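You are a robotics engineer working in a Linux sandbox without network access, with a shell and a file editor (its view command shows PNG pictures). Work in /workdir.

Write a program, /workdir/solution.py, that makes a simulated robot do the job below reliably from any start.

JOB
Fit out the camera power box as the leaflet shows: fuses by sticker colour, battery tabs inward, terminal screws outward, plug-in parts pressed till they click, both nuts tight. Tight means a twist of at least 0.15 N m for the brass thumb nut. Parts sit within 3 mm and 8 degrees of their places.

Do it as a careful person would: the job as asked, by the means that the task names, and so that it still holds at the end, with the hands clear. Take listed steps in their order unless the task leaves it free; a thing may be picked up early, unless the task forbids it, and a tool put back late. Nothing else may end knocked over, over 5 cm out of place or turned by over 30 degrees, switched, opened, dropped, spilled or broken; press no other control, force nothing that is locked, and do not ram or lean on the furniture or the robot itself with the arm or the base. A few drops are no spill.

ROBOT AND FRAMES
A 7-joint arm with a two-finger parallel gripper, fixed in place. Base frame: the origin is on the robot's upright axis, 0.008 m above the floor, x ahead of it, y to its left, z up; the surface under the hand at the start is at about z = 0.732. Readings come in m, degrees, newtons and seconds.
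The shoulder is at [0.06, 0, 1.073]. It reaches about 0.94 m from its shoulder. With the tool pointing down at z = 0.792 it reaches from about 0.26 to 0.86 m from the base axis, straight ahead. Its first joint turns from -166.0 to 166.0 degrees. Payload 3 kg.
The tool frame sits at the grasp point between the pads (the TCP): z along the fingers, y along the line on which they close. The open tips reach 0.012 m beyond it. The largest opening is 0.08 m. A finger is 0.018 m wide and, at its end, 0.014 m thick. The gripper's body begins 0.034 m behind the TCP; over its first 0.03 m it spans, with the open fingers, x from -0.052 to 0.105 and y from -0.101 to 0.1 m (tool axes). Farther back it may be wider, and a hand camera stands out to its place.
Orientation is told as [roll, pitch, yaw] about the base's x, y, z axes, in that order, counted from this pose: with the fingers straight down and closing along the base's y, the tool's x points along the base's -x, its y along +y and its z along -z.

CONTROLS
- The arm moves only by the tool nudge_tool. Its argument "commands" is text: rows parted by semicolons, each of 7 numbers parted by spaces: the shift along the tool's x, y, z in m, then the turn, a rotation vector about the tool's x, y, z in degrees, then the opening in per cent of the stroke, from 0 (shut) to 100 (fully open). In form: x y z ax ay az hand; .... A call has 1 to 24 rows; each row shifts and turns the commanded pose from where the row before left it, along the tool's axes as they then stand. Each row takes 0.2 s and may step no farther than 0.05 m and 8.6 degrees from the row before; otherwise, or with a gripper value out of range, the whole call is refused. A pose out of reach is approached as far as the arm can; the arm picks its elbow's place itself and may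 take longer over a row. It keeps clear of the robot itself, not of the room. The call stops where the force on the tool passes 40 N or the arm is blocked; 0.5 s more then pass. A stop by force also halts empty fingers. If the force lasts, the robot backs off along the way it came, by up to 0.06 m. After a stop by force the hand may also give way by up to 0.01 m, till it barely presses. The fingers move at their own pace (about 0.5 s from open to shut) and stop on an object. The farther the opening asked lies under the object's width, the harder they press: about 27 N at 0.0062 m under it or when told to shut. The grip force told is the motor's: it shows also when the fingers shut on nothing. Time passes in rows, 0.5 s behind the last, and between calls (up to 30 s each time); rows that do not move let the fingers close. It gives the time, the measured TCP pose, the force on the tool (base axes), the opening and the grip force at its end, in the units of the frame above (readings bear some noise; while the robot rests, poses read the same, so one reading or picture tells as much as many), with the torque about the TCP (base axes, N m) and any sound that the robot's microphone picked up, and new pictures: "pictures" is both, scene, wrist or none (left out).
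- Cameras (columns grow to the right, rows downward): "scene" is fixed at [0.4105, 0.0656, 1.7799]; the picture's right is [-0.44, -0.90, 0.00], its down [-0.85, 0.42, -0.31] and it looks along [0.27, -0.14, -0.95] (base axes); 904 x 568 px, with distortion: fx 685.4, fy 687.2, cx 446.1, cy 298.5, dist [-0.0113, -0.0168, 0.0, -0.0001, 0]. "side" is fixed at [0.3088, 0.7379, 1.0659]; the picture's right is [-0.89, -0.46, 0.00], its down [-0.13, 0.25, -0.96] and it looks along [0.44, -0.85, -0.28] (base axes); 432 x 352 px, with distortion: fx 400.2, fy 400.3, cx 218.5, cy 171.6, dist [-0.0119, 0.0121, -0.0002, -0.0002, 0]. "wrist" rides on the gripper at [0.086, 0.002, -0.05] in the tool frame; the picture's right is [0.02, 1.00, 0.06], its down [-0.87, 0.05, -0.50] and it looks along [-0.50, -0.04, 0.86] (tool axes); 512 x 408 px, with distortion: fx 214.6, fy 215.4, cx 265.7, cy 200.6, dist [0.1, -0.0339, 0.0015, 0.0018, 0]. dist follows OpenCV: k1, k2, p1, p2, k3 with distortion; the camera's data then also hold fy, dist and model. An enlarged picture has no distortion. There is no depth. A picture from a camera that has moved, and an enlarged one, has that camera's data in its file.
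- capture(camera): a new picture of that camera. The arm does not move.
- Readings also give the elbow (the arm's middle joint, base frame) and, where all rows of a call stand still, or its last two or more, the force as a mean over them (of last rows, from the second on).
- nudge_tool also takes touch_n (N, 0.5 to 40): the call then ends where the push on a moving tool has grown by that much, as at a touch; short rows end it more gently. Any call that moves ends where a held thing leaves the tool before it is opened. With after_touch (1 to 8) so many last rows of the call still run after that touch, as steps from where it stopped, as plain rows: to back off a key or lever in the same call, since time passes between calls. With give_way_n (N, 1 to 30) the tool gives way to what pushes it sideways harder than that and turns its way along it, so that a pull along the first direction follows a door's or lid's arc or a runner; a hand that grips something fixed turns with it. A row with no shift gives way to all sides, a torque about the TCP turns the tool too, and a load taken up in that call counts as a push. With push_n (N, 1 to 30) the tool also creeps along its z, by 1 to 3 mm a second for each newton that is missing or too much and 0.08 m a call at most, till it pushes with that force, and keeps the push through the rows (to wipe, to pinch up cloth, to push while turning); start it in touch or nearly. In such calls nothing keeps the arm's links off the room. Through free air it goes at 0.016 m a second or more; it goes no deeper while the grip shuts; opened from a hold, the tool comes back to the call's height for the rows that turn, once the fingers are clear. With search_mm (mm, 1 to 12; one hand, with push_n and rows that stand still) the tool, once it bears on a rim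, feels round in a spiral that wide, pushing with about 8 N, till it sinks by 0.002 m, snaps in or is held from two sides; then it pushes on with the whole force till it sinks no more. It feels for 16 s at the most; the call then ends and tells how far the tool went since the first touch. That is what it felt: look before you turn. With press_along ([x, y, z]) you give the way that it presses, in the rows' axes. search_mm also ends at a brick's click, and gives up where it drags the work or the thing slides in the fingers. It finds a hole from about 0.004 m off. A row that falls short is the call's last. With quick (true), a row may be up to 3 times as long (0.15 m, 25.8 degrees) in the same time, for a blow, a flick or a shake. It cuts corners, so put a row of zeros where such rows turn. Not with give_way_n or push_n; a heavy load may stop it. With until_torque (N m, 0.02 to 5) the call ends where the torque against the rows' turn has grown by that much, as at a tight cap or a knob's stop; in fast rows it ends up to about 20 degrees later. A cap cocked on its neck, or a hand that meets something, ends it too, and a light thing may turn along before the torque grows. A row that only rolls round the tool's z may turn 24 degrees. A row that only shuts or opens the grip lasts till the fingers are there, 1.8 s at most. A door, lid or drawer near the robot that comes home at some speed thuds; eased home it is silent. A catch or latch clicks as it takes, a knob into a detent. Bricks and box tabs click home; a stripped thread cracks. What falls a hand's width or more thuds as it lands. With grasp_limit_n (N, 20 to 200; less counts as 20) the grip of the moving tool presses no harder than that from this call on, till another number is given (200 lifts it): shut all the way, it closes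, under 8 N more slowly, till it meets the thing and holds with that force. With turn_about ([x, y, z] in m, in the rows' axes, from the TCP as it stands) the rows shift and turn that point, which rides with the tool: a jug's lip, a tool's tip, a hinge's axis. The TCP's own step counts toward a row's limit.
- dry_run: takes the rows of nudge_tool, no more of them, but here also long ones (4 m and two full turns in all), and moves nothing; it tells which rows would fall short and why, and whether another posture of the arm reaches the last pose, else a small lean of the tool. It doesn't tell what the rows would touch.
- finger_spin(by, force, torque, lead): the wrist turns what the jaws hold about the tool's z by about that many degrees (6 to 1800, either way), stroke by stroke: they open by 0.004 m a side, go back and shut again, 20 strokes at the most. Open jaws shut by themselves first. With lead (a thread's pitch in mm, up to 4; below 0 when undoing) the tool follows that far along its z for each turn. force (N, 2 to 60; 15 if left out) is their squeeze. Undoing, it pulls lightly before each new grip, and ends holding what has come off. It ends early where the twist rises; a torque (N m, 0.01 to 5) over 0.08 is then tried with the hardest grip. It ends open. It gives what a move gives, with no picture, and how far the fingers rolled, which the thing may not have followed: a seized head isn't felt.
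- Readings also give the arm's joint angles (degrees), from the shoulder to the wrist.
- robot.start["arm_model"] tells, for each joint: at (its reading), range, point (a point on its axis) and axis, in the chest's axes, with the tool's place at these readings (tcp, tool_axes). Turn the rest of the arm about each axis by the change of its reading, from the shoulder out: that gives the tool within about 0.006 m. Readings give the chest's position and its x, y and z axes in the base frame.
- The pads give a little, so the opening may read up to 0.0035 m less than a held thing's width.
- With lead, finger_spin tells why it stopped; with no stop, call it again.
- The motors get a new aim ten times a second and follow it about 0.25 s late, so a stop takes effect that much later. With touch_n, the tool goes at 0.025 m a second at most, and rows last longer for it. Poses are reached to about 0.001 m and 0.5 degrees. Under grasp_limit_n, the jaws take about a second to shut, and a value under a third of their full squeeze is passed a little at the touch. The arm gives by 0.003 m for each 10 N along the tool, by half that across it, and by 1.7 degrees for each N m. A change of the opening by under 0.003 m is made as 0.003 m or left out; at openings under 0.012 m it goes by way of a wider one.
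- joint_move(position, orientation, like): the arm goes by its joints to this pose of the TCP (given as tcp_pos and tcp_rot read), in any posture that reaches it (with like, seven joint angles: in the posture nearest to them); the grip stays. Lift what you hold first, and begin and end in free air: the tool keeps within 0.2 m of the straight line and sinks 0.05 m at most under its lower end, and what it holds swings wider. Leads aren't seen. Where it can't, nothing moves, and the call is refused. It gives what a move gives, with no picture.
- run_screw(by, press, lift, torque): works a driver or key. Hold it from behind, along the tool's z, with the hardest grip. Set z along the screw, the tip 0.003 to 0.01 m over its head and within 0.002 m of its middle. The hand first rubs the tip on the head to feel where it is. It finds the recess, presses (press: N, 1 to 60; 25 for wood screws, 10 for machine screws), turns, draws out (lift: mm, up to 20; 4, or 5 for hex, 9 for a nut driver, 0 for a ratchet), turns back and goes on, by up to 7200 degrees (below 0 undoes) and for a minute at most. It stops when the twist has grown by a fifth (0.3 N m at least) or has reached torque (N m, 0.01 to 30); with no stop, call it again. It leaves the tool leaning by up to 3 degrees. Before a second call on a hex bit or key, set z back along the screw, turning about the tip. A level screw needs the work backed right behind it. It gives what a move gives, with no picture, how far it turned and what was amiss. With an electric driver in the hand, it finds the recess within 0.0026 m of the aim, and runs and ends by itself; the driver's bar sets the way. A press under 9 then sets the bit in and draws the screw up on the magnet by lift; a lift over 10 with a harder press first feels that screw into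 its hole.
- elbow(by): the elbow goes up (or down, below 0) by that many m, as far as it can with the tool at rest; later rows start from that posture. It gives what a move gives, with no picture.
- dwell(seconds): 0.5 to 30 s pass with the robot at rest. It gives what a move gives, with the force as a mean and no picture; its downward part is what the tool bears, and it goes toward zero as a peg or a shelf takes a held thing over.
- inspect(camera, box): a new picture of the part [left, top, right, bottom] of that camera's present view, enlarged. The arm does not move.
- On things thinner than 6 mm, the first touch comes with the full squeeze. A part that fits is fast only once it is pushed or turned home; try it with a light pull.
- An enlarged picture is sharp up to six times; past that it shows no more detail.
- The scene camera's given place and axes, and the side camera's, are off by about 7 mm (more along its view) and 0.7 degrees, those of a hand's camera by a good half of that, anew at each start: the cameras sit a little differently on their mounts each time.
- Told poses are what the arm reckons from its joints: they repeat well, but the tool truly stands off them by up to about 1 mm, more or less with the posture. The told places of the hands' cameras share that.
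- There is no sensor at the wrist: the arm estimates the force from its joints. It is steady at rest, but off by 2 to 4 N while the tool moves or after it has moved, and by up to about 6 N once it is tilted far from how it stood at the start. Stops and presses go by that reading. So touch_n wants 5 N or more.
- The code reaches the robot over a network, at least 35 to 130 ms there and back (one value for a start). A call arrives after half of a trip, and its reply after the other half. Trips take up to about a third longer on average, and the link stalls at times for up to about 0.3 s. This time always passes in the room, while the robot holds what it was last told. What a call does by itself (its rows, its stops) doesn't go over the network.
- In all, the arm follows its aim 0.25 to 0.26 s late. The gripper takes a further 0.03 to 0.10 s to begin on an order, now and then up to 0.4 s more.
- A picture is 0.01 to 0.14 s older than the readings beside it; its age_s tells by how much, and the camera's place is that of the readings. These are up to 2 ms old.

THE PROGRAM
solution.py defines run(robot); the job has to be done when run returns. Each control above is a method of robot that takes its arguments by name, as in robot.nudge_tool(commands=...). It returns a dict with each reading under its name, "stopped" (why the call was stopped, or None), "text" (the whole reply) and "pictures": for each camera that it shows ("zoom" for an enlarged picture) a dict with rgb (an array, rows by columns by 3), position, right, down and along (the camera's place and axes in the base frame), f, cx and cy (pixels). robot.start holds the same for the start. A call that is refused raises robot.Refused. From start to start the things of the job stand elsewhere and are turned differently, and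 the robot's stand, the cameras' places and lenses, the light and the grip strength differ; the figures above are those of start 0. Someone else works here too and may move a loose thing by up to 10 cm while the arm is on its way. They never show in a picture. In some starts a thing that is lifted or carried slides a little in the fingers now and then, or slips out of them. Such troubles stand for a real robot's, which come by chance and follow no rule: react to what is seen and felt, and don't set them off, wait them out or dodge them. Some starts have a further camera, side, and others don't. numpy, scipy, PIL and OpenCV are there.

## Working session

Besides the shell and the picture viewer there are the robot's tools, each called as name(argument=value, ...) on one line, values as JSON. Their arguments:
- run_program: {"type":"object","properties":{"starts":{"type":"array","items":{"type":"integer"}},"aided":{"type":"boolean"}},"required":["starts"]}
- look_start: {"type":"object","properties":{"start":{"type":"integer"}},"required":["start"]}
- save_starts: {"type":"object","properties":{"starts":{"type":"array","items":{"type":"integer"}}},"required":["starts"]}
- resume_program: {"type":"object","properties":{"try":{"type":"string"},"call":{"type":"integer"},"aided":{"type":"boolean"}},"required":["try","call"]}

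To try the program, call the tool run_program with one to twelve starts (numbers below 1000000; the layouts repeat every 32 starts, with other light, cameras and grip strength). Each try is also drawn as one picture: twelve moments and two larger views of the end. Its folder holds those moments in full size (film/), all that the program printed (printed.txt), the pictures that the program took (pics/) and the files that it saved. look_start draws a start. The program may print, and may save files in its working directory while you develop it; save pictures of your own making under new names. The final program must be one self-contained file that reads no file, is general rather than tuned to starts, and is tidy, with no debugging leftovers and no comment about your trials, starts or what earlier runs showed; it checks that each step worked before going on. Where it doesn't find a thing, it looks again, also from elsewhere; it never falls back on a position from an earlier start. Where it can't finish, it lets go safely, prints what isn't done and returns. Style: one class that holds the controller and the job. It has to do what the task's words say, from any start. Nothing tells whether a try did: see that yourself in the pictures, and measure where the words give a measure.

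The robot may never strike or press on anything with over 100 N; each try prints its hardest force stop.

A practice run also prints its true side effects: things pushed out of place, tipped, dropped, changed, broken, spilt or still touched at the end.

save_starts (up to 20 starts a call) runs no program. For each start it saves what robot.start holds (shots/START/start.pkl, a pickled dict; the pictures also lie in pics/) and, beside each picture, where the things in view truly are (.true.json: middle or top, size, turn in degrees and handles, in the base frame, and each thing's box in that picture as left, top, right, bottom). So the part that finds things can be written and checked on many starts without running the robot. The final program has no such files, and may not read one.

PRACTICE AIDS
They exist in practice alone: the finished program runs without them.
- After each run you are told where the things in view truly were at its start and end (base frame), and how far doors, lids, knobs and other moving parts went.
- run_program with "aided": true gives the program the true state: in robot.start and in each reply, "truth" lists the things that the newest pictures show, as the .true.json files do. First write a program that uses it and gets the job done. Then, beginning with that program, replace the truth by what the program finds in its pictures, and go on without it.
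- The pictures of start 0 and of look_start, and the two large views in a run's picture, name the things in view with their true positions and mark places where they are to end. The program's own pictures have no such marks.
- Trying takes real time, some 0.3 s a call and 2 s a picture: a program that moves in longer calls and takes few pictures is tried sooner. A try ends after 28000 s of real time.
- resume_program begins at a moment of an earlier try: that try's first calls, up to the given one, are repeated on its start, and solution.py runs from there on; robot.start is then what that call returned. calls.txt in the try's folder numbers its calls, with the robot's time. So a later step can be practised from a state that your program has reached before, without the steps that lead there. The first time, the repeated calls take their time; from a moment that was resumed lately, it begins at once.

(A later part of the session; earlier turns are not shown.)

```bash
cd /workdir && sed -n 1,420p solution.py
```

```text
"""Fits out the camera power box.

Lengths are in mm, angles in degrees, and poses are 4 x 4 matrices in the base frame.
The box frame has its origin in the middle of the sticker row on top of the board, x to the
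right and y to the back. Sizes are nominal; the kit's true scale is measured at run time.
"""
import itertools
from collections import Counter
from types import SimpleNamespace as Record

import cv2
import numpy as np
from scipy import ndimage
from scipy.optimize import least_squares
from scipy.spatial import cKDTree
from scipy.spatial.transform import Rotation

X, Y, Z = np.eye(3)
DOWN = np.diag([-1.0, 1.0, -1.0])
SHOULDER = np.array([60.0, 0.0, 1073.0])
FULL_STRETCH = 719.0
SHUT = 1.0
CORNERS = np.array(list(itertools.product((-1.0, 1.0), repeat=3)))
PAD = np.array([(x, 0, z) for x in np.linspace(-8.25, 8.25, 16) for z in np.linspace(-6.5, 11.5, 17)])

# The least gap that a plan leaves round each of the hand's blocks.
MARGINS = (0.5, 0.5, 1, 1, 1, 2, 1.2, 4, 1)


# ------------------------------------------------------------------------------ geometry

def norm(v):
    return np.linalg.norm(v, axis=-1)


def unit(v):
    return v / np.maximum(norm(v), 1e-9)[..., None]


def rot(vector):
    vector = np.array(vector, float)
    return Rotation.from_rotvec(vector.reshape(-1, 3), degrees=True).as_matrix().reshape(*vector.shape, 3)


def spins(count):
    return rot(np.arange(count)[:, None] * Z * 360 / count)


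def rotvec(matrix):
    return Rotation.from_matrix(np.array(matrix[..., :3, :3])).as_rotvec(degrees=True)


def angle(a, b):
    return np.degrees(np.arccos(np.clip(np.sum(unit(a) * unit(b), -1), -1, 1)))


def bearing(v):
    return np.degrees(np.arctan2(v[..., 1], v[..., 0]))


def swing(a, b):
    """The rotation vector of the shortest turn from direction a to direction b."""
    return unit(np.cross(a, b)) * angle(a, b)[..., None]


def pose(place=(0, 0, 0), axes=np.eye(3)):
    place = np.asarray(place, float)
    result = np.zeros(np.broadcast_shapes(place.shape[:-1], axes.shape[:-2]) + (4, 4))
    result[..., :3, :3], result[..., :3, 3], result[..., 3, 3] = axes[..., :3, :3], place, 1
    return result


def inv(frame):
    return np.linalg.inv(frame)


def apply(frame, points):
    return np.asarray(points, float) @ frame[:3, :3].T + frame[:3, 3]


def shifted(frame, by):
    return pose(frame[..., :3, 3] + by, frame)


def upmost(frames):
    """Of a pose's six axis directions, the one that points highest."""
    axes = frames[..., :3, :3].swapaxes(-1, -2)
    axis = np.take_along_axis(axes, np.abs(axes[..., 2]).argmax(-1)[..., None, None], -2)[..., 0, :]
    return axis * np.sign(axis[..., 2:])


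def levelled(frames):
    return pose(frames[..., :3, 3], rot(swing(upmost(frames), Z)) @ frames[..., :3, :3])


def tool_axes(yaw, tilt=0.0, roll=0.0):
    """Fingers down, camera toward -x at yaw 0; a positive tilt raises the camera."""
    return rot(Z * yaw) @ DOWN @ rot(Y * tilt) @ rot(X * roll)


def heading(frame):
    """A tool pose's lean, and its yaw counted within the range of the last joint."""
    lean = swing(-Z, frame[..., :3, 2])
    yaw = bearing(-np.einsum('...ij,...j->...i', rot(-lean), frame[..., :3, 0]))
    lowest = bearing(frame[..., :3, 3] - SHOULDER) - 135
    return lean, (yaw - lowest) % 360 + lowest


def between(start, end, step=45.0, turn=8.0):
    """Tool poses on the straight way from start to end."""
    (lean0, yaw0), (lean1, yaw1) = heading(start), heading(end)
    shift = end[:3, 3] - start[:3, 3]
    turning = np.hypot(yaw1 - yaw0, 1.3 * norm(lean1 - lean0))
    count = int(np.ceil(max(1, norm(shift) / step, turning / turn)))
    while True:
        t = np.linspace(0, 1, count + 1)[:, None]
        axes = rot(lean0 + t * (lean1 - lean0)) @ rot(Z * (yaw0 + t * (yaw1 - yaw0))) @ DOWN
        if norm(rotvec(inv(axes[:-1]) @ axes[1:])).max() < 1.05 * turn:
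            return pose(start[:3, 3] + t * shift, axes)[1:]
        count += 1


def reachable(frames, stretch=710.0, passing=False):
    """Whether the arm takes these tool poses: with its elbow up, unless it is only passing through.

    stretch is how far the wrist may be from the shoulder.
    """
    along = frames[..., :3, 2]
    flange = frames[..., :3, 3] - 207 * along - SHOULDER
    outward = forearm = unit(flange * (1, 1, 0))
    upright = angle(along, -Z) < 7
    for _ in range(4):
        leading = np.where(upright[..., None], outward, forearm)
        offset = unit(leading - along * np.sum(leading * along, -1)[..., None])
        wrist = flange - 88 * offset
        span = norm(wrist)
        bend = np.arccos(np.clip((span ** 2 + 392.8 ** 2 - 326.6 ** 2) / (2 * span * 392.8), -1, 1))
        slope = (np.arcsin(wrist[..., 2] / span) - bend - np.radians(12.1))[..., None]
        forearm = unit(wrist * (1, 1, 0)) * np.cos(slope) + Z * np.sin(slope)
    yaw = heading(frames)[1] - bearing(frames[..., :3, 3] - SHOULDER)
    last_joint = yaw + (bearing(-np.einsum('...ji,...j->...i', frames[..., :3, :3], offset)) - yaw + 180) % 360 - 180
    in_range = np.abs(last_joint - 45) < 155
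    bent = (angle(forearm, along) > np.where(span > 680, 7, 18)) & (np.sum(offset * outward, -1) > 0.1)
    return (span < stretch) & (passing | (norm(wrist[..., :2]) > 170) & in_range & (upright | bent))


def cheapest_way(cost, final, start):
    """The cells on the cheapest way through a 3-D grid, given the cost of entering each cell and of ending there."""
    steps = np.array(list(itertools.product((-1, 0, 1), repeat=3)))
    total = final
    for _ in range(max(cost.shape)):
        total = np.minimum(total, ndimage.grey_erosion(total + cost, structure=-norm(steps).reshape(3, 3, 3)))
    way = [start]
    while total[way[-1]] < final[way[-1]]:
        cells = np.clip(way[-1] + steps, 0, np.array(cost.shape) - 1)
        way.append(tuple(cells[np.argmin((total + cost)[tuple(cells.T)] + norm(steps))]))
    return tuple(np.transpose(way))


# A set of blocks is an array (n, 3, 5): three axes, the centre and the half sizes of each.

def block(x, y, width, depth, bottom, top):
    centre, half = (x, y, (top + bottom) / 2), (width / 2, depth / 2, (top - bottom) / 2)
    return np.column_stack([np.eye(3), centre, half])[None]


def frame_blocks(x, y, width, depth, bottom, top, wall):
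    """The four walls of a socket or tray with these outer sizes."""
    return join([block(x + s * (width - wall) / 2, y, wall, depth, bottom, top) for s in (-1, 1)]
                + [block(x, y + s * (depth - wall) / 2, width, wall, bottom, top) for s in (-1, 1)])


def join(sets):
    return np.concatenate([np.zeros((0, 3, 5))] + list(sets))


def scaled(blocks, scale):
    return blocks * (1, 1, 1, scale, scale)


def moved(frames, blocks):
    """The blocks carried by one pose, or by each of several."""
    frames = frames[..., None, :, :]
    result = frames[..., :3, :3] @ blocks
    result[..., 3] += frames[..., :3, 3]
    result[..., 4] = blocks[..., 4]
    return result


def corners(blocks):
    points = np.einsum('nij,cj,nj->nci', blocks[..., :3], CORNERS, blocks[..., 4]) + blocks[:, None, :, 3]
    return points.reshape(-1, 3)


def bounds(blocks):
    reach = np.einsum('nij,nj->in', np.abs(blocks[..., :3]), blocks[..., 4])
    return np.ascontiguousarray(blocks[..., 3].T - reach), np.ascontiguousarray(blocks[..., 3].T + reach)


def clearance(bodies, obstacles, enough=10.0):
    """The gap from each block in bodies to the nearest obstacle, negative where they overlap."""
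    flat = bodies.reshape(-1, 3, 5)
    result = np.full(len(flat), enough)
    (low, high), (bottom, top) = bounds(flat), bounds(obstacles)
    bottom, top = bottom.T - enough, top.T + enough
    nearby = ((low.min(1, initial=1e9) < top) & (high.max(1, initial=-1e9) > bottom)).all(1)
    for other, start, end in zip(obstacles[nearby], bottom[nearby, :, None], top[nearby, :, None]):
        near = np.flatnonzero(((low < end) & (high > start)).all(0))
        centre, half, size = (flat[near, :, 3] - other[:, 3]) @ other[:, :3], flat[near, :, 4], other[:, 4]
        axes = flat[near, :, :3].swapaxes(1, 2) @ other[:, :3]
        gap = (np.abs(centre) - size - np.einsum('nk,nki->ni', half, np.abs(axes))).max(1)
        close = gap < result[near]
        if close.any():
            near, centre, half, axes, gap = near[close], centre[close], half[close], axes[close], gap[close]
            ways = np.concatenate([axes] + [unit(np.cross(axes, e + 1e-5)) for e in np.eye(3)], 1)
            extent = np.einsum('nwk,nk->nw', np.abs(ways @ axes.swapaxes(1, 2)), half) + np.abs(ways) @ size
            gap = np.maximum(gap, (np.abs(np.einsum('nwi,ni->nw', ways, centre)) - extent).max(1))
            result[near] = np.minimum(result[near], gap)
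    return result.reshape(bodies.shape[:-2])


def hidden(points, eye, blocks):
    """Whether a block stands between each point and the eye."""
    start = np.einsum('bij,pbi->pbj', blocks[..., :3], points[:, None] - blocks[..., 3])
    way = np.einsum('bij,pi->pbj', blocks[..., :3], eye - points) + 1e-9
    reach = np.sign(way) * (blocks[..., 4] - 0.05)
    enter, leave = ((-reach - start) / way).max(-1), ((reach - start) / way).min(-1)
    return ((enter < leave) & (leave > 0) & (enter < 1)).any(-1)


def hand_blocks(opening):
    """The gripper in the tool frame: finger tips, finger stems, body, bracket, wrist and camera."""
    tips = [block(0, s * (opening / 2 + 7), 17.5, 14, -7, 12) for s in (-1, 1)]
    stems = [block(0, s * (opening / 2 + 16), 21, 22, -34, -9) for s in (-1, 1)]
    body = [block(0, 0, 44, 196, -50, -34), block(0, 0, 62, 204, -105, -50), block(-40, 0, 24, 32, -88, -45),
            block(0, 0, 110, 110, -260, -105)]
    camera = moved(pose((90.5, 0, -66.5), rot(Y * -34)), block(0, 0, 27, 40, -14, 14))
    return join([*tips, *stems, *body, camera])


# A set of edges is an array (n, 4, 3): a point, the edge's direction and the normals of its two faces.

def rectangle(x, y, width, depth):
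    return np.array([(-1, -1), (1, -1), (1, 1), (-1, 1)]) * (width / 2, depth / 2) + (x, y)


def circle(x, y, radius, count=24):
    turn = np.arange(count) * 2 * np.pi / count
    return np.column_stack([np.cos(turn), np.sin(turn)]) * radius / np.cos(np.pi / count) + (x, y)


def line_edges(start, end, normals, spacing):
    count = max(1, round(norm(end - start) / spacing))
    return np.array([[start + (end - start) * (i + 0.7) / (count + 0.4), unit(end - start), *normals]
                     for i in range(count)])


def outline_edges(outline, height, spacing, face=Z):
    points = np.column_stack([outline, np.full(len(outline), float(height))])
    return np.concatenate([line_edges(a, b, (face, unit(np.cross(b - a, Z))), spacing)
                           for a, b in zip(points, np.roll(points, -1, 0))])


def flank_edges(radius, bottom, top, count):
    """Lines along a cylinder's side, which show only where they form its outline."""
    return np.concatenate([line_edges(np.array([radius, 0, bottom]), np.array([radius, 0, top]),
                                      rot([Z * 180 / count, Z * -180 / count]) @ X, 3) @ turn for turn in spins(count)])


def block_edges(blocks, spacing):
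    edges = []
    for centre, half in zip(blocks[..., 3], blocks[..., 4]):
        for (a, b, c), i, j in itertools.product(((X, Y, Z), (Y, Z, X), (Z, X, Y)), (-1, 1), (-1, 1)):
            if half @ a > 1:
                middle = centre + (i * b + j * c) * half
                edges.append(line_edges(middle - a * half, middle + a * half, (i * b, j * c), spacing))
    return np.concatenate(edges)


# ------------------------------------------------------------------------------ pictures

def project(view, points):
    local = apply(inv(view.eye), points)
    return local[..., :2] / np.maximum(local[..., 2:], 1) * view.f + view.centre


def rays(view, pixels):
    flat = (np.asarray(pixels, float) - view.centre) / view.f
    return unit(np.concatenate([flat, np.ones_like(flat[..., :1])], -1) @ view.eye[:3, :3].T)


def on_level(view, pixels, height):
    way = rays(view, pixels)
    return view.eye[:3, 3] + way * (height - view.eye[2, 3]) / np.minimum(way[..., 2:], -0.05)


def in_picture(view, pixels, margin=3):
    return ((pixels > margin) & (pixels < np.array(view.rgb.shape[1::-1]) - 1 - margin)).all(-1)


def sample(image, pixels):
    pixels = np.clip(np.rint(pixels), 0, np.array(image.shape[1::-1]) - 1).astype(int)
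    return image[pixels[..., 1], pixels[..., 0]]


def silhouette(view, blocks, margin=0.0):
    mask = np.zeros(view.rgb.shape[:2], np.uint8)
    for outline in project(view, corners(blocks + (0, 0, 0, 0, margin))).clip(-9000, 9000).reshape(-1, 8, 2):
        cv2.fillConvexPoly(mask, cv2.convexHull(np.rint(outline).astype(np.int32)), 1)
    return mask > 0


def blobs(view, mask, height):
    """The patches of a mask, measured as if they lay at this height."""
    found = []
    for contour in cv2.findContours(mask.astype(np.uint8), cv2.RETR_LIST, cv2.CHAIN_APPROX_SIMPLE)[0]:
        if cv2.contourArea(contour, oriented=True) <= -12:
            hull = on_level(view, cv2.convexHull(contour)[:, 0], height)[:, :2].astype(np.float32)
            moments = cv2.moments(hull)
            centre = np.array([moments['m10'] / moments['m00'], moments['m01'] / moments['m00'], height])
            found.append(Record(centre=centre, area=moments['m00'], hull=hull, sides=sorted(cv2.minAreaRect(hull)[1]),
                                whole=in_picture(view, contour[:, 0], 1).all()))
    return found


def edge_keys(pixels, normals, weight):
    """Search keys that bring edges together which are near each other and run alike."""
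    twice = 2 * np.arctan2(normals[:, 1], normals[:, 0])
    return np.column_stack([pixels, weight * np.cos(twice), weight * np.sin(twice)])


def find_edges(view):
    """Index the picture's edge points, leaving out grain, soft shadows and small dots."""
    def direction(tensor, blur):
        xx, xy, yy = cv2.split(cv2.GaussianBlur(tensor, (0, 0), blur))
        return np.arctan2(2 * xy, xx - yy) / 2, np.hypot(2 * xy, xx - yy) / (xx + yy + 1e-6)

    image = cv2.GaussianBlur(view.rgb.astype(np.float32), (0, 0), 0.9)
    gx, gy = cv2.Scharr(image, -1, 1, 0) / 32, cv2.Scharr(image, -1, 0, 1) / 32
    tensor = np.dstack([np.einsum('ijk,ijk->ij', a, b) for a, b in ((gx, gx), (gx, gy), (gy, gy))])
    strength = np.sqrt(tensor[..., 0] + tensor[..., 2])
    turn, straightness = direction(tensor, 1.2)[0], direction(tensor, 3.0)[1]
    nx, ny = np.cos(turn), np.sin(turn)
    rows, columns = np.indices(turn.shape, np.float32)
    ahead, behind = (cv2.remap(strength, columns + s * nx, rows + s * ny, cv2.INTER_LINEAR) for s in (1, -1))
    shading = cv2.morphologyEx(cv2.blur(strength, (3, 3)), cv2.MORPH_OPEN, np.ones((9, 9), np.uint8))
    keep = (strength > np.maximum(ahead, behind)) & (straightness > 0.55)
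    keep &= strength > np.minimum(1.6 * shading, 8) + max(0.6, np.median(strength))
    offset = (ahead - behind)[keep] / (2 * (2 * strength - ahead - behind)[keep] + 1e-6)
    normals = np.column_stack([nx[keep], ny[keep]])
    view.points = np.column_stack([columns[keep], rows[keep]]) + normals * offset[:, None]
    view.points, normals = np.vstack([view.points, (-1e4, -1e4)]), np.vstack([normals, (1, 0)])
    view.tree = cKDTree(edge_keys(view.points, normals, 14))


def match_edges(view, frames, edges):
    """Pair a model's edges, in each of several poses, with the nearest edges in the picture."""
    if not hasattr(view, 'tree'):
        find_edges(view)
    local = inv(view.eye) @ frames
    point, along, first, second = np.einsum('hij,nkj->khni', local[:, :3, :3], edges, optimize=True)
    point = point + local[:, None, :3, 3]
    facing = [np.sum(normal * unit(point), -1) < -0.03 for normal in (first, second)]
    size = np.maximum(point[..., 2], 1) / view.f
    pixels = point[..., :2] / size[..., None] + view.centre
    across = np.cross(point, along)
    across /= np.maximum(norm(across[..., :2]), 1e-9)[..., None]
    sharp = angle(edges[:, 2], edges[:, 3]) > 45
    shown = np.where(sharp, facing[0] | facing[1], facing[0] ^ facing[1]) & in_picture(view, pixels)
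    distance, nearest = np.zeros(shown.shape), np.zeros(shown.shape, int)
    distance[shown], nearest[shown] = view.tree.query(edge_keys(pixels[shown], across[shown], 14), eps=0.3)
    target = view.points[nearest]
    weight = shown * np.where(facing[0] & facing[1], 0.4, 1.0) * norm(np.cross(unit(point), along))
    return Record(weight=weight, target=target, normal=across[..., :2], across=across @ view.eye[:3, :3].T,
                  error=np.sum((target - pixels) * across[..., :2], -1) * size, distance=distance)


def refine(views, frames, edges, tolerances, free=np.eye(6)):
    """Pull each pose onto the pictures' edges. The columns of free are the allowed shifts and turns."""
    damping = np.diag(np.repeat([0.02, 0.02 * np.mean(edges[:, 0] ** 2)], 3))
    for tolerance in tolerances:
        arms = edges[:, 0] @ frames[:, :3, :3].swapaxes(1, 2)
        matrix, pull = damping, 0
        for view in views:
            match = match_edges(view, frames, edges)
            slopes = np.concatenate([match.across, np.cross(arms, match.across)], -1)
            weights = match.weight / (1 + (match.distance / tolerance) ** 2) ** 2
            weighted = (slopes * weights[..., None]).swapaxes(1, 2)
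            matrix, pull = matrix + weighted @ slopes, pull + weighted @ match.error[..., None]
        step = np.linalg.solve(free.T @ matrix @ free, free.T @ pull)[..., 0] @ free.T
        frames = pose(frames[:, :3, 3] + step[:, :3], rot(np.degrees(step[:, 3:])) @ frames[:, :3, :3])
    return frames


def edge_support(views, frames, edges, covers=None, tolerance=3.5):
    """The share of a model's edges that the pictures bear out; covers lists the blocks that may hide them."""
    found, expected = 0, 2.0
    for view in views:
        match = match_edges(view, frames, edges)
        for weight, frame, blocks in zip(match.weight, frames, covers or ()):
            weight[hidden(apply(frame, edges[:, 0]), view.eye[:3, 3], join([blocks, view.fingers]))] = 0
        found = found + np.sum(match.weight * np.exp(-(match.distance / tolerance) ** 2), 1)
        expected = expected + match.weight.sum(1)
    return found / expected


def best_distinct(frames, scores, count):
    chosen = []
    for frame in frames[np.argsort(-scores)]:
        if all(norm(frame[:3, 3] - other[:3, 3]) > 1 or np.abs(frame[:3, :3].T @ other[:3, :3]).max(0).min() < 0.99
               for other in chosen):
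            chosen.append(frame)
            if len(chosen) == count:
                break
    return np.array(chosen)


# ------------------------------------------------------------------------------ the kit

COLUMNS = (np.arange(6) - 2.5) * 34.0
```

```bash
cd /workdir && sed -n 420,800p solution.py
```

```text
COLUMNS = (np.arange(6) - 2.5) * 34.0
TABLE, MAT, FLOOR, RIM, STUD_TOP = -23.8, -13.8, -10.4, 16.0, 61.5
STUDS = ((51.0, 95.3), (173.0, 95.3))
MAT_AREA, BOX_AREA, BOARD = (39.5, 41.7, 837.4, 326.6), (40, 43.5, 320.4, 200.4), (36.9, -2.55, 289.55, 91.95)
STICKER = (24.26, 14.21)
MAT_COLOUR = (-0.29, 0, -0.08)

# Sockets, holders and the strap's rails as x, y, outer width, outer depth and the height of the rim.
SOCKETS = {
    'supply': [(-48.0, 95.2, 107.0, 57.0, -2.3)],
    'battery': [(112.0, 95.4, 104.35, 50.5, 1.7)],
    'relay': [(152.0, -1.6, 32.8, 32.8, 7.7)],
    'fuse': [(x, 21.55, 10.0, 23.5, 9.6) for x in COLUMNS],
    'terminal': [(x, -22.5, 19.0, 12.9, 8.7) for x in COLUMNS],
    'fuse holder': [(-159.8 - 36.95 * i, 23.6, 10.6, 23.8, -5.9) for i in range(6)],
    'terminal holder': [(-159.8 - 36.95 * i, -56.3, 21.5, 15.6, -5.2) for i in range(6)],
}
RAILS = [(x, 7.0, 9.0, 46.0, -5.8) for x in (286, 376)]

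# The middles of the wide pictures that cover the mat and the table round it.
SURVEY = ((310, 80), (300, -90), (30, 30), (30, -170), (-260, -120), (-260, 90))
OUTSKIRTS = ((-480, 60), (-460, -200), (-150, -280), (220, -280), (500, -180))

# Where to try a part that does not go in at once, along its own x and y.
TRIALS = ((0, 0), (0, 1.2), (0, -1.2), (1.2, 0), (-1.2, 0), (1, 1), (-1, -1), (1, -1), (-1, 1), (0, 2.4), (0, -2.4))
NUT_TORQUE, PITCH = 0.2, 1.0

GRIP = np.dtype([('tool', float, (4, 4)), ('hold', float, (4, 4)), ('width', float), ('opening', float),
                 ('lever', float), ('merit', float)])
FLIPS = rot([(0, 0, 0), (0, 0, 180), (180, 0, 0), (0, 180, 0)])
CUBE_TURNS = Rotation.create_group('O').as_matrix()


def without(parts, others):
    return [part for part in parts if all(part is not other for other in others)]


def part_kind(name, colour, scale, blocks, alike, turns=FLIPS, marks=(), edges=None, details=()):
    """A part, upright about the middle of its first block.

    turns leave that block as it is, alike leave the whole part as it is, and marks (colour, point,
    normal) tell the turns apart.
    """
    blocks = join(blocks)
    spacing = blocks[0, :, 4].max() / 3.5
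    core = block_edges(blocks[:1], 1.7 * spacing) if edges is None else edges
    hull = corners(blocks) if edges is None else np.concatenate([edges, *details])[:, 0]
    edges = np.concatenate([block_edges(blocks, 0.7 * spacing) if edges is None else edges, *details])
    half = blocks[0, :, 4] * (0.5 if name == 'nut' else 0.75)
    spots = np.array([(corner * np.where(axis, blocks[0, :, 4], half), corner * axis)
                      for corner in CORNERS for axis in np.eye(3)])
    sizes = np.array([[scale], [1], [1], [1]])
    return Record(name=name, shape=name.split()[-1], colour=colour, blocks=scaled(blocks, scale),
                  alike=pose(axes=alike), turns=pose(axes=turns),
                  core=core * sizes, edges=edges * sizes, spots=spots * sizes[:2],
                  marks=[(mark[0], np.array([mark[1:]], float) * sizes[:2]) for mark in marks],
                  hull=hull * scale, half=blocks[0, :, 4] * scale, large=blocks[0, 0, 4] > 30)


def kit(scale):
    """The kinds of part by name."""
    fuse = [block(0, 0, 17.9, 3.8, -6.25, 6.25), block(0, 0, 18.9, 4.8, 4.65, 6.25),
            block(-4.6, 0, 4.9, 0.7, -12.45, -6.25), block(4.6, 0, 4.9, 0.7, -12.45, -6.25)]
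    holes = [outline_edges(circle(x, 0, 3.6, 8), 4 * s, 9, s * Z) for x in (-61, 61) for s in (-1, 1)]
    ends = [line_edges(np.array([72, -9, 4]), np.array([72, 9, 4]), (X, Z), 4) @ turn for turn in FLIPS]
    nut_rims = [outline_edges(circle(0, 0, 12), 5 * s, 9, s * Z) for s in (-1, 1)] + [flank_edges(12, -5, 5, 16)]
    nut_details = [outline_edges(circle(0, 0, radius, 12), z, 9, np.sign(z) * Z)
                   for radius, z in ((3.3, 5), (3.3, -10.5), (7, -10.5))] + [flank_edges(7, -10.5, -5, 12)]
    terminal = [block(0, 0, 15.2, 14.6, -7.35, 7.35), block(0, 0, 13.7, 7.5, -15.3, -7.35)]
    ports = [outline_edges(rectangle(x, 1.4, 4.5, 6.6), 7.45, 2.2) for x in (-3.8, 3.8)]
    screws = [outline_edges(circle(x, 0.6, 2.75, 8), 7.6, 9) @ rot(X * -90) for x in (-3.8, 3.8)]
    screw_side = [(colour, (x, s * 7.6, 0.6), s * Y)
                  for colour, s in (('not green', -1), ('green', 1)) for x in (-3.8, 3.8)]
    tabs = [(colour, (s * x, -15, 25.8), Z) for colour, s in (('by red', -1), ('by blue', 1)) for x in (37, 42)]
    kinds = [
        part_kind('supply', 'grey', scale, [block(0, 0, 99.5, 50.4, -14.7, 14.7)], spins(2),
                  marks=[('ink', (x, y, 14.7), Z) for x in (-39, 0, 39) for y in (-13, 0, 13)]),
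        part_kind('battery', 'black', scale, [block(0, 0, 96.4, 42.6, -25.8, 25.8)], spins(1), marks=tabs),
        part_kind('strap', 'grey', scale, [block(0, 0, 144, 19.5, -4, 4)], FLIPS, details=holes + ends),
        part_kind('nut', 'amber', scale, [block(0, 0, 23.4, 23.4, -5, 5), block(0, 0, 11, 11, -10.5, -5)], spins(12),
                  turns=FLIPS[::2], edges=np.concatenate(nut_rims), details=nut_details),
        part_kind('relay', 'amber', scale, [block(0, 0, 25.6, 25.6, -13.8, 13.8)], spins(4), turns=CUBE_TURNS,
                  marks=[('ink', turn @ (7.6, 0, 13.8), Z) for turn in spins(4)]),
        part_kind('terminal', 'green', scale, terminal, spins(1), turns=CUBE_TURNS,
                  details=ports + screws, marks=screw_side),
    ] + [part_kind(f'{name} fuse', colour, scale, fuse, spins(2))
         for name, colour in (('orange', 'amber'), ('red', 'red'), ('purple', 'purple'))]
    return {kind.name: kind for kind in kinds}


def inner_points(kind, frames):
    return (CORNERS * kind.half * (0.6, 0.4, 0.4)) @ frames[:, :3, :3].swapaxes(1, 2) + frames[:, None, :3, 3]


def socket_blocks(*names):
    return [frame_blocks(x, y, width, depth, MAT, top, 3.2 if 'fuse' in name else 1.5)
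            for name in names for x, y, width, depth, top in SOCKETS[name]]


def mat_blocks():
    """The table, and the mat with its holders and rails."""
    blocks = [block(0, 0, 3000, 2000, TABLE - 60, TABLE), block(*MAT_AREA, TABLE - 20, MAT)]
    blocks += [block(*outline, MAT, top) for *outline, top in RAILS]
    return join(blocks + socket_blocks('fuse holder', 'terminal holder'))


def box_blocks():
    """The box with its board, studs and sockets."""
    blocks = [block(*BOX_AREA, TABLE, FLOOR), frame_blocks(*BOX_AREA, TABLE, RIM, 3.4), block(*BOARD, TABLE, 0)]
    blocks += [join([block(x, y, 10, 10, FLOOR, 40.4), block(x, y, 6, 6, 40.4, STUD_TOP)]) for x, y in STUDS]
    return join(blocks + socket_blocks('supply', 'battery', 'relay', 'fuse', 'terminal'))


def board_edges():
    """The outlines by which the box is placed: stickers, terminal sockets, battery tray and board."""
    outlines = [(x, 0, *STICKER, 0) for x in COLUMNS] + SOCKETS['terminal'] + SOCKETS['battery'] + [(*BOARD, -0.4)]
    return np.concatenate([outline_edges(rectangle(*shape), z, 4 if shape[2] < 30 else 9) for *shape, z in outlines])


def keep_out_blocks():
    """Room for the leaflet, the bin, the wall and a shelf on it."""
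    return join([moved(pose((30, 210, TABLE), rot(X * 60)), block(0, 160, 560, 320, -10, 0)),
                 block(668, 205, 400, 410, TABLE, 90), block(0, 450, 3000, 100, TABLE, 800),
                 block(0, 250, 3000, 500, 550, 800)])


class PowerBoxFitter:
    """The arm's controller and the job. A step that goes wrong raises RuntimeError and is tried anew."""

    def __init__(self, robot):
        self.robot = robot
        self.sounds = ''
        self.read(robot.start)
        self.home, self.aim, self.opening = self.tool.copy(), self.tool.copy(), 80.0
        self.home_joints = list(self.joints)
        self.mount = inv(self.tool) @ self.camera_pose(robot.start['pictures']['wrist'])
        self.lens = robot.start['pictures']['wrist']
        self.mount_error = np.eye(4)
        self.box = self.mat = self.mat_home = None
        self.scale = 0.97
        self.cast = np.zeros(3, np.float32)
        self.fixtures = self.keep_out = join([])
        self.kinds, self.stickers, self.groups, self.steps, self.parts = {}, [], [], [], []
        self.held, self.unsure, self.cramped = None, True, False
        self.mishaps = []

    # -------------------------------------------------------------------------- controller

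    def read(self, reply):
        axes = Rotation.from_euler('xyz', reply['tcp_rot'], degrees=True).as_matrix() @ DOWN
        self.tool = pose(np.array(reply['tcp_pos']) * 1000, axes)
        self.gap, self.force = reply['finger_gap'] * 1000, np.array(reply['force'])
        self.joints = reply['joint angles']
        self.sounds += ' '.join(line for line in reply.get('text', '').splitlines() if 'heard' in line)
        return reply

    def follow(self, path, **options):
        """Take the tool through these poses; returns why it stopped early, or None."""
        stopped = None
        for first in range(0, len(path), 24):
            poses = np.array([self.aim, *path[first:first + 24]])
            steps = inv(poses[:-1]) @ poses[1:]
            rows = np.column_stack([steps[:, :3, 3] / 1000, rotvec(steps), np.full(len(steps), self.opening / 0.8)])
            commands = '; '.join(' '.join(f'{value:.6f}' for value in row) for row in rows)
            reply = self.read(self.robot.nudge_tool(commands=commands, **options))
            stopped = reply['stopped']
            if 'out of reach' in reply['text'] and norm((poses[-1] - self.tool)[:3, 3]) > 3:
                self.cramped, stopped = True, stopped or 'stopped at the limits of the joints'
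            self.aim = self.tool.copy() if stopped else poses[-1]
            if self.held and (self.gap < 1.5 or 'left the tool' in (stopped or '')):
                self.lose_hold()
            if stopped:
                break
        return stopped

    def note_lag(self):
        """Count from where the arm really is, so that the next move makes up for its lag."""
        lag = inv(self.aim) @ self.tool
        self.aim = self.aim @ pose(0.7 * lag[:3, 3], rot(0.4 * rotvec(lag)))

    def run_path(self, path):
        stopped = self.follow(path)
        if stopped:
            self.mishaps.append(path[-1])
            raise RuntimeError(f'a move was {stopped}')
        self.note_lag()

    def move(self, target, step=45.0):
        self.run_path(between(self.aim, target, step))

    def creep(self, target, step=3.0, touch=7.0):
        """Move slowly till the target or a touch; returns the distance that is left."""
        self.follow(between(self.aim, target, step), touch_n=touch)
        return norm(target[:3, 3] - self.tool[:3, 3])

    def line_up(self, target, tolerance=0.3):
        """Come down through free air to a pose and stand right on it."""
        self.travel(target)
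        if self.creep(target, 4.5) > 3:
            self.mishaps.append(target)
            raise RuntimeError('the hand met something on its way down')
        for _ in range(3):
            self.note_lag()
            beside, turned = norm((self.tool - target)[:2, 3]), norm(rotvec(inv(target) @ self.tool))
            if beside < tolerance and turned < 1.5 * tolerance:
                return
            self.follow([target])

    def set_fingers(self, opening, gently=False):
        self.opening = float(np.clip(opening, 0, 80))
        self.follow([self.aim], grasp_limit_n=20 if gently else 200)

    def loose_parts(self, but=()):
        return [part for part in without(self.parts, but) if not part.fitted]

    def obstacles(self, but=()):
        return join([self.fixtures] + [part.blocks for part in without(self.parts, but)])

    def headroom(self, tools):
        """How far the hand and its load are from all that is known, and from wherever a loose part could lie."""
        bodies = hand_blocks(max(self.gap, self.opening))
        if self.held:
            slid = shifted(self.held.frame, 6 * Z)
            bodies = join([bodies, *moved(np.array([self.held.frame, slid]), self.held.kind.blocks)])
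        level = 780.0
        if self.box is not None:
            waiting = [np.ptp(step.kind.hull[:, 2]) for step in self.steps if not step.done]
            level = self.in_box(0, 0, MAT)[2] + max(waiting, default=0)
        obstacles = join([self.obstacles(), self.keep_out, block(0, 0, 4000, 4000, 0, level)])
        return clearance(moved(tools, bodies), obstacles, 12.0).min(-1)

    def above(self, tool):
        tools = shifted(tool, np.arange(0, 200, 3)[:, None] * Z)
        return tools[self.headroom(tools).argmax()]

    def route(self, start, end):
        """The corners of the lowest clear way between two clear poses, through as few awkward postures as can be."""
        outward = unit(((start + end)[:3, 3] / 2 - SHOULDER) * (1, 1, 0))
        middle = pose(SHOULDER + 560 * outward, tool_axes((heading(start)[1] + heading(end)[1]) / 2))
        routes = [[end]]
        low, high = sorted((start[2, 3], end[2, 3]))
        for height in (*(high + np.array([0, 15, 35, 60, 100, 150])), (low + high) / 2, low):
            first, via, last = (shifted(tool, Z * (height - tool[2, 3])) for tool in (start, middle, end))
            routes += [[first, last, end], [first, via, last, end], [via, end]]
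        least = np.clip(self.headroom(np.array([start, end])).min() - 2, 2, 8)
        best, fewest = None, np.inf
        for route in routes:
            tools = np.concatenate([between(a, b, 8, 4) for a, b in zip([start] + route, route)])
            awkward = np.sum(~reachable(tools, FULL_STRETCH))
            within_reach = reachable(tools, FULL_STRETCH, passing=True)[len(tools) // 10:].all()
            if awkward < fewest and within_reach and self.headroom(tools).min() > least:
                best, fewest = route, awkward
                if not awkward:
                    break
        if best is None:
            raise RuntimeError('no clear way was found')
        return best

    def rise(self):
        clear = self.above(self.aim)
        if clear[2, 3] > self.aim[2, 3] + 1:
            self.move(clear, 12)

    def travel(self, target):
        """Rise clear of things and go to the target, or to the first clear pose above it."""
        start = self.above(self.aim)
        path = list(between(self.aim, start, 12))
        for corner in self.route(start, self.above(target)):
            if not np.allclose(corner, path[-1]):
                path += [*between(path[-1], corner, 30 if corner[2, 3] < path[-1][2, 3] - 1 else 45), corner]
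        self.run_path(path)

    def unfold(self):
        """Get the arm out of a cramped posture: lift the hand well up, and go home by the joints."""
        inward = shifted(self.aim, (self.home - self.aim)[:3, 3] * (0.3, 0.3, 1))
        for target in (self.above(self.aim), inward):
            for _ in range(6):
                if not self.follow(between(self.aim, pose(target[:3, 3], self.aim), 15)):
                    break
        turns = Rotation.from_matrix(self.home[:3, :3] @ DOWN).as_euler('xyz', degrees=True)
        self.read(self.robot.joint_move(position=(self.home[:3, 3] / 1000).tolist(), orientation=turns.tolist(),
                                        like=self.home_joints))
        self.aim, self.cramped = self.tool.copy(), False

    # -------------------------------------------------------------------------- camera

    @staticmethod
    def camera_pose(picture):
        axes = np.column_stack([picture['right'], picture['down'], picture['along']])
        return pose(np.array(picture['position']) * 1000, Rotation.from_matrix(axes).as_matrix())

    def photograph(self, point, width):
        """An enlarged wrist picture that shows about this width around the point."""
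        lens = self.lens
        local = apply(inv(self.tool @ self.mount @ self.mount_error), point)
        matrix = np.array([[lens['f'], 0, lens['cx']], [0, lens.get('fy', lens['f']), lens['cy']], [0, 0, 1]])
        distortion = np.array(lens.get('dist', np.zeros(5)), float)
        middle = cv2.projectPoints(local[None], np.zeros(3), np.zeros(3), matrix, distortion)[0].ravel()
        size = np.array(lens['rgb'].shape[1::-1], float)
        half = size / 2 * np.clip(width * lens['f'] / local[2] / size[0], 1 / 6, 0.95)
        middle = np.clip(middle, half, size - half)
        window = [float(value) for value in (*(middle - half), *(middle + half))]
        picture = self.robot.inspect(camera='wrist', box=window)['pictures']['zoom']
        told = self.camera_pose(picture)
        return Record(rgb=np.asarray(picture['rgb']), f=picture['f'], centre=np.array([picture['cx'], picture['cy']]),
                      told=told, eye=told @ self.mount_error, fingers=moved(self.tool, hand_blocks(self.gap)[:4]))

    def viewpoint(self, point, distance, axes, sideways=0.0, forward=22.0):
        """The tool pose from which the camera sees the point clear of the fingers."""
        local = self.mount[:3, 3] + distance * rot(Y * -forward) @ rot(X * sideways) @ Z
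        return pose(point - axes @ local, axes)

    def look_at(self, point, distance, width, sides=(-18, 18), attempt=0):
        """Pictures of the point from these sides; later attempts stand elsewhere."""
        ahead = bearing(point - SHOULDER) + (0, 70, -70, 170)[attempt % 4]
        stances = ((5, 22, 0), (15, 22, 20), (0, 25, 5), (0, 35, 20), (0, 35, 60),
                   (-10, 35, 35), (-20, 35, 60), (-30, 35, 110))
        choices = np.array([[self.viewpoint(point, distance + farther, tool_axes(ahead + yaw, tilt), side, forward)
                             for side in sides]
                            for tilt, forward, farther in stances for yaw in (0, 35, -35, 70, -70, -170)])
        choices = choices[reachable(choices).all(1)]
        choices = choices[(self.headroom(choices) > 11).all(1)]
        if not len(choices):
            return []
        around, spots = self.obstacles(), point + CORNERS * (5, 5, 3) + 4 * Z
        blocked = [sum(hidden(spots, (tool @ self.mount)[:3, 3], around).sum() for tool in tools)
                   + 0.3 * rank + 3 * self.mishaps_at(tools).sum() for rank, tools in enumerate(choices)]
        views = []
        for tool in sorted(choices[np.argmin(blocked)], key=lambda tool: norm((tool - self.aim)[:3, 3])):
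            self.travel(tool)
            if abs(self.joints[2]) > 25 and not views:
                self.read(self.robot.elbow(by=0.3))
                self.aim = self.tool.copy()
                self.move(tool)
            views.append(self.photograph(point, width))
        return views

    # -------------------------------------------------------------------------- the box

    def in_box(self, x, y, z):
        return apply(self.box, np.stack(np.broadcast_arrays(x, y, z), -1) * self.scale)

    def on_site(self, blocks):
        return moved(self.box, scaled(blocks, self.scale))

    @staticmethod
    def board_in(view, height):
        red, green, blue = cv2.split(cv2.GaussianBlur(view.rgb.astype(np.float32), (0, 0), 1))
        mask = ((blue > 1.6 * red + 10) & (blue > 1.15 * green)).astype(np.uint8)
        mask = cv2.morphologyEx(mask, cv2.MORPH_CLOSE, np.ones((5, 5), np.uint8))
        found = [b for b in blobs(view, mask, height) if 5000 < b.area < 45000 and norm(b.centre[:2]) < 900]
        return max(found, key=lambda b: b.area, default=None)

    def stickers_in(self, view, height):
        mask = np.any([self.colour_mask(view, colour) for colour in ('amber', 'red', 'purple')], 0)
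        return [b.centre for b in blobs(view, mask, height) if b.whole and 150 < b.area < 520 and b.sides[1] < 33]

    def note_cast(self, view):
        """Take the light's colour cast from the mat, which is the greenest large thing round the box."""
        logs = np.log(cv2.blur(view.rgb, (5, 5))[::4, ::4].reshape(-1, 3) + 8.0)
        greenest = np.argsort(logs @ (1, -2, 1))
        mat = np.median(logs[greenest[len(logs) // 20:len(logs) // 4]], 0)
        self.cast = (mat - mat[1] - MAT_COLOUR).astype(np.float32)

    def sticker_row(self, view, board):
        """The two ends of the row of stickers on the board, or None."""
        found = np.array([s for s in self.stickers_in(view, board.centre[2])
                          if cv2.pointPolygonTest(board.hull, (s[0], s[1]), True) > 15])
        for first, last in itertools.combinations(found, 2):
            if np.sum(norm(np.linspace(first, last, 6)[:, None] - found).min(1) < 4) >= 5:
                return sorted((first, last), key=lambda end: -norm(end - board.centre))
        return None

    def find_box(self):
        """Sweep the table for the blue board and take the box's rough pose from the six stickers on it."""
        height = 760.0
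        ahead = float(np.clip(bearing(self.tool[:3, 3] - SHOULDER), -30, 45))
        for turn in (0, 35, -35, 70, -70, 15, -15):
            point = SHOULDER * X + rot(Z * (ahead + turn)) @ X * 560 + Z * height
            self.travel(self.viewpoint(point, 340, tool_axes(ahead + turn), forward=28))
            board = self.board_in(self.photograph(point, 900), height)
```

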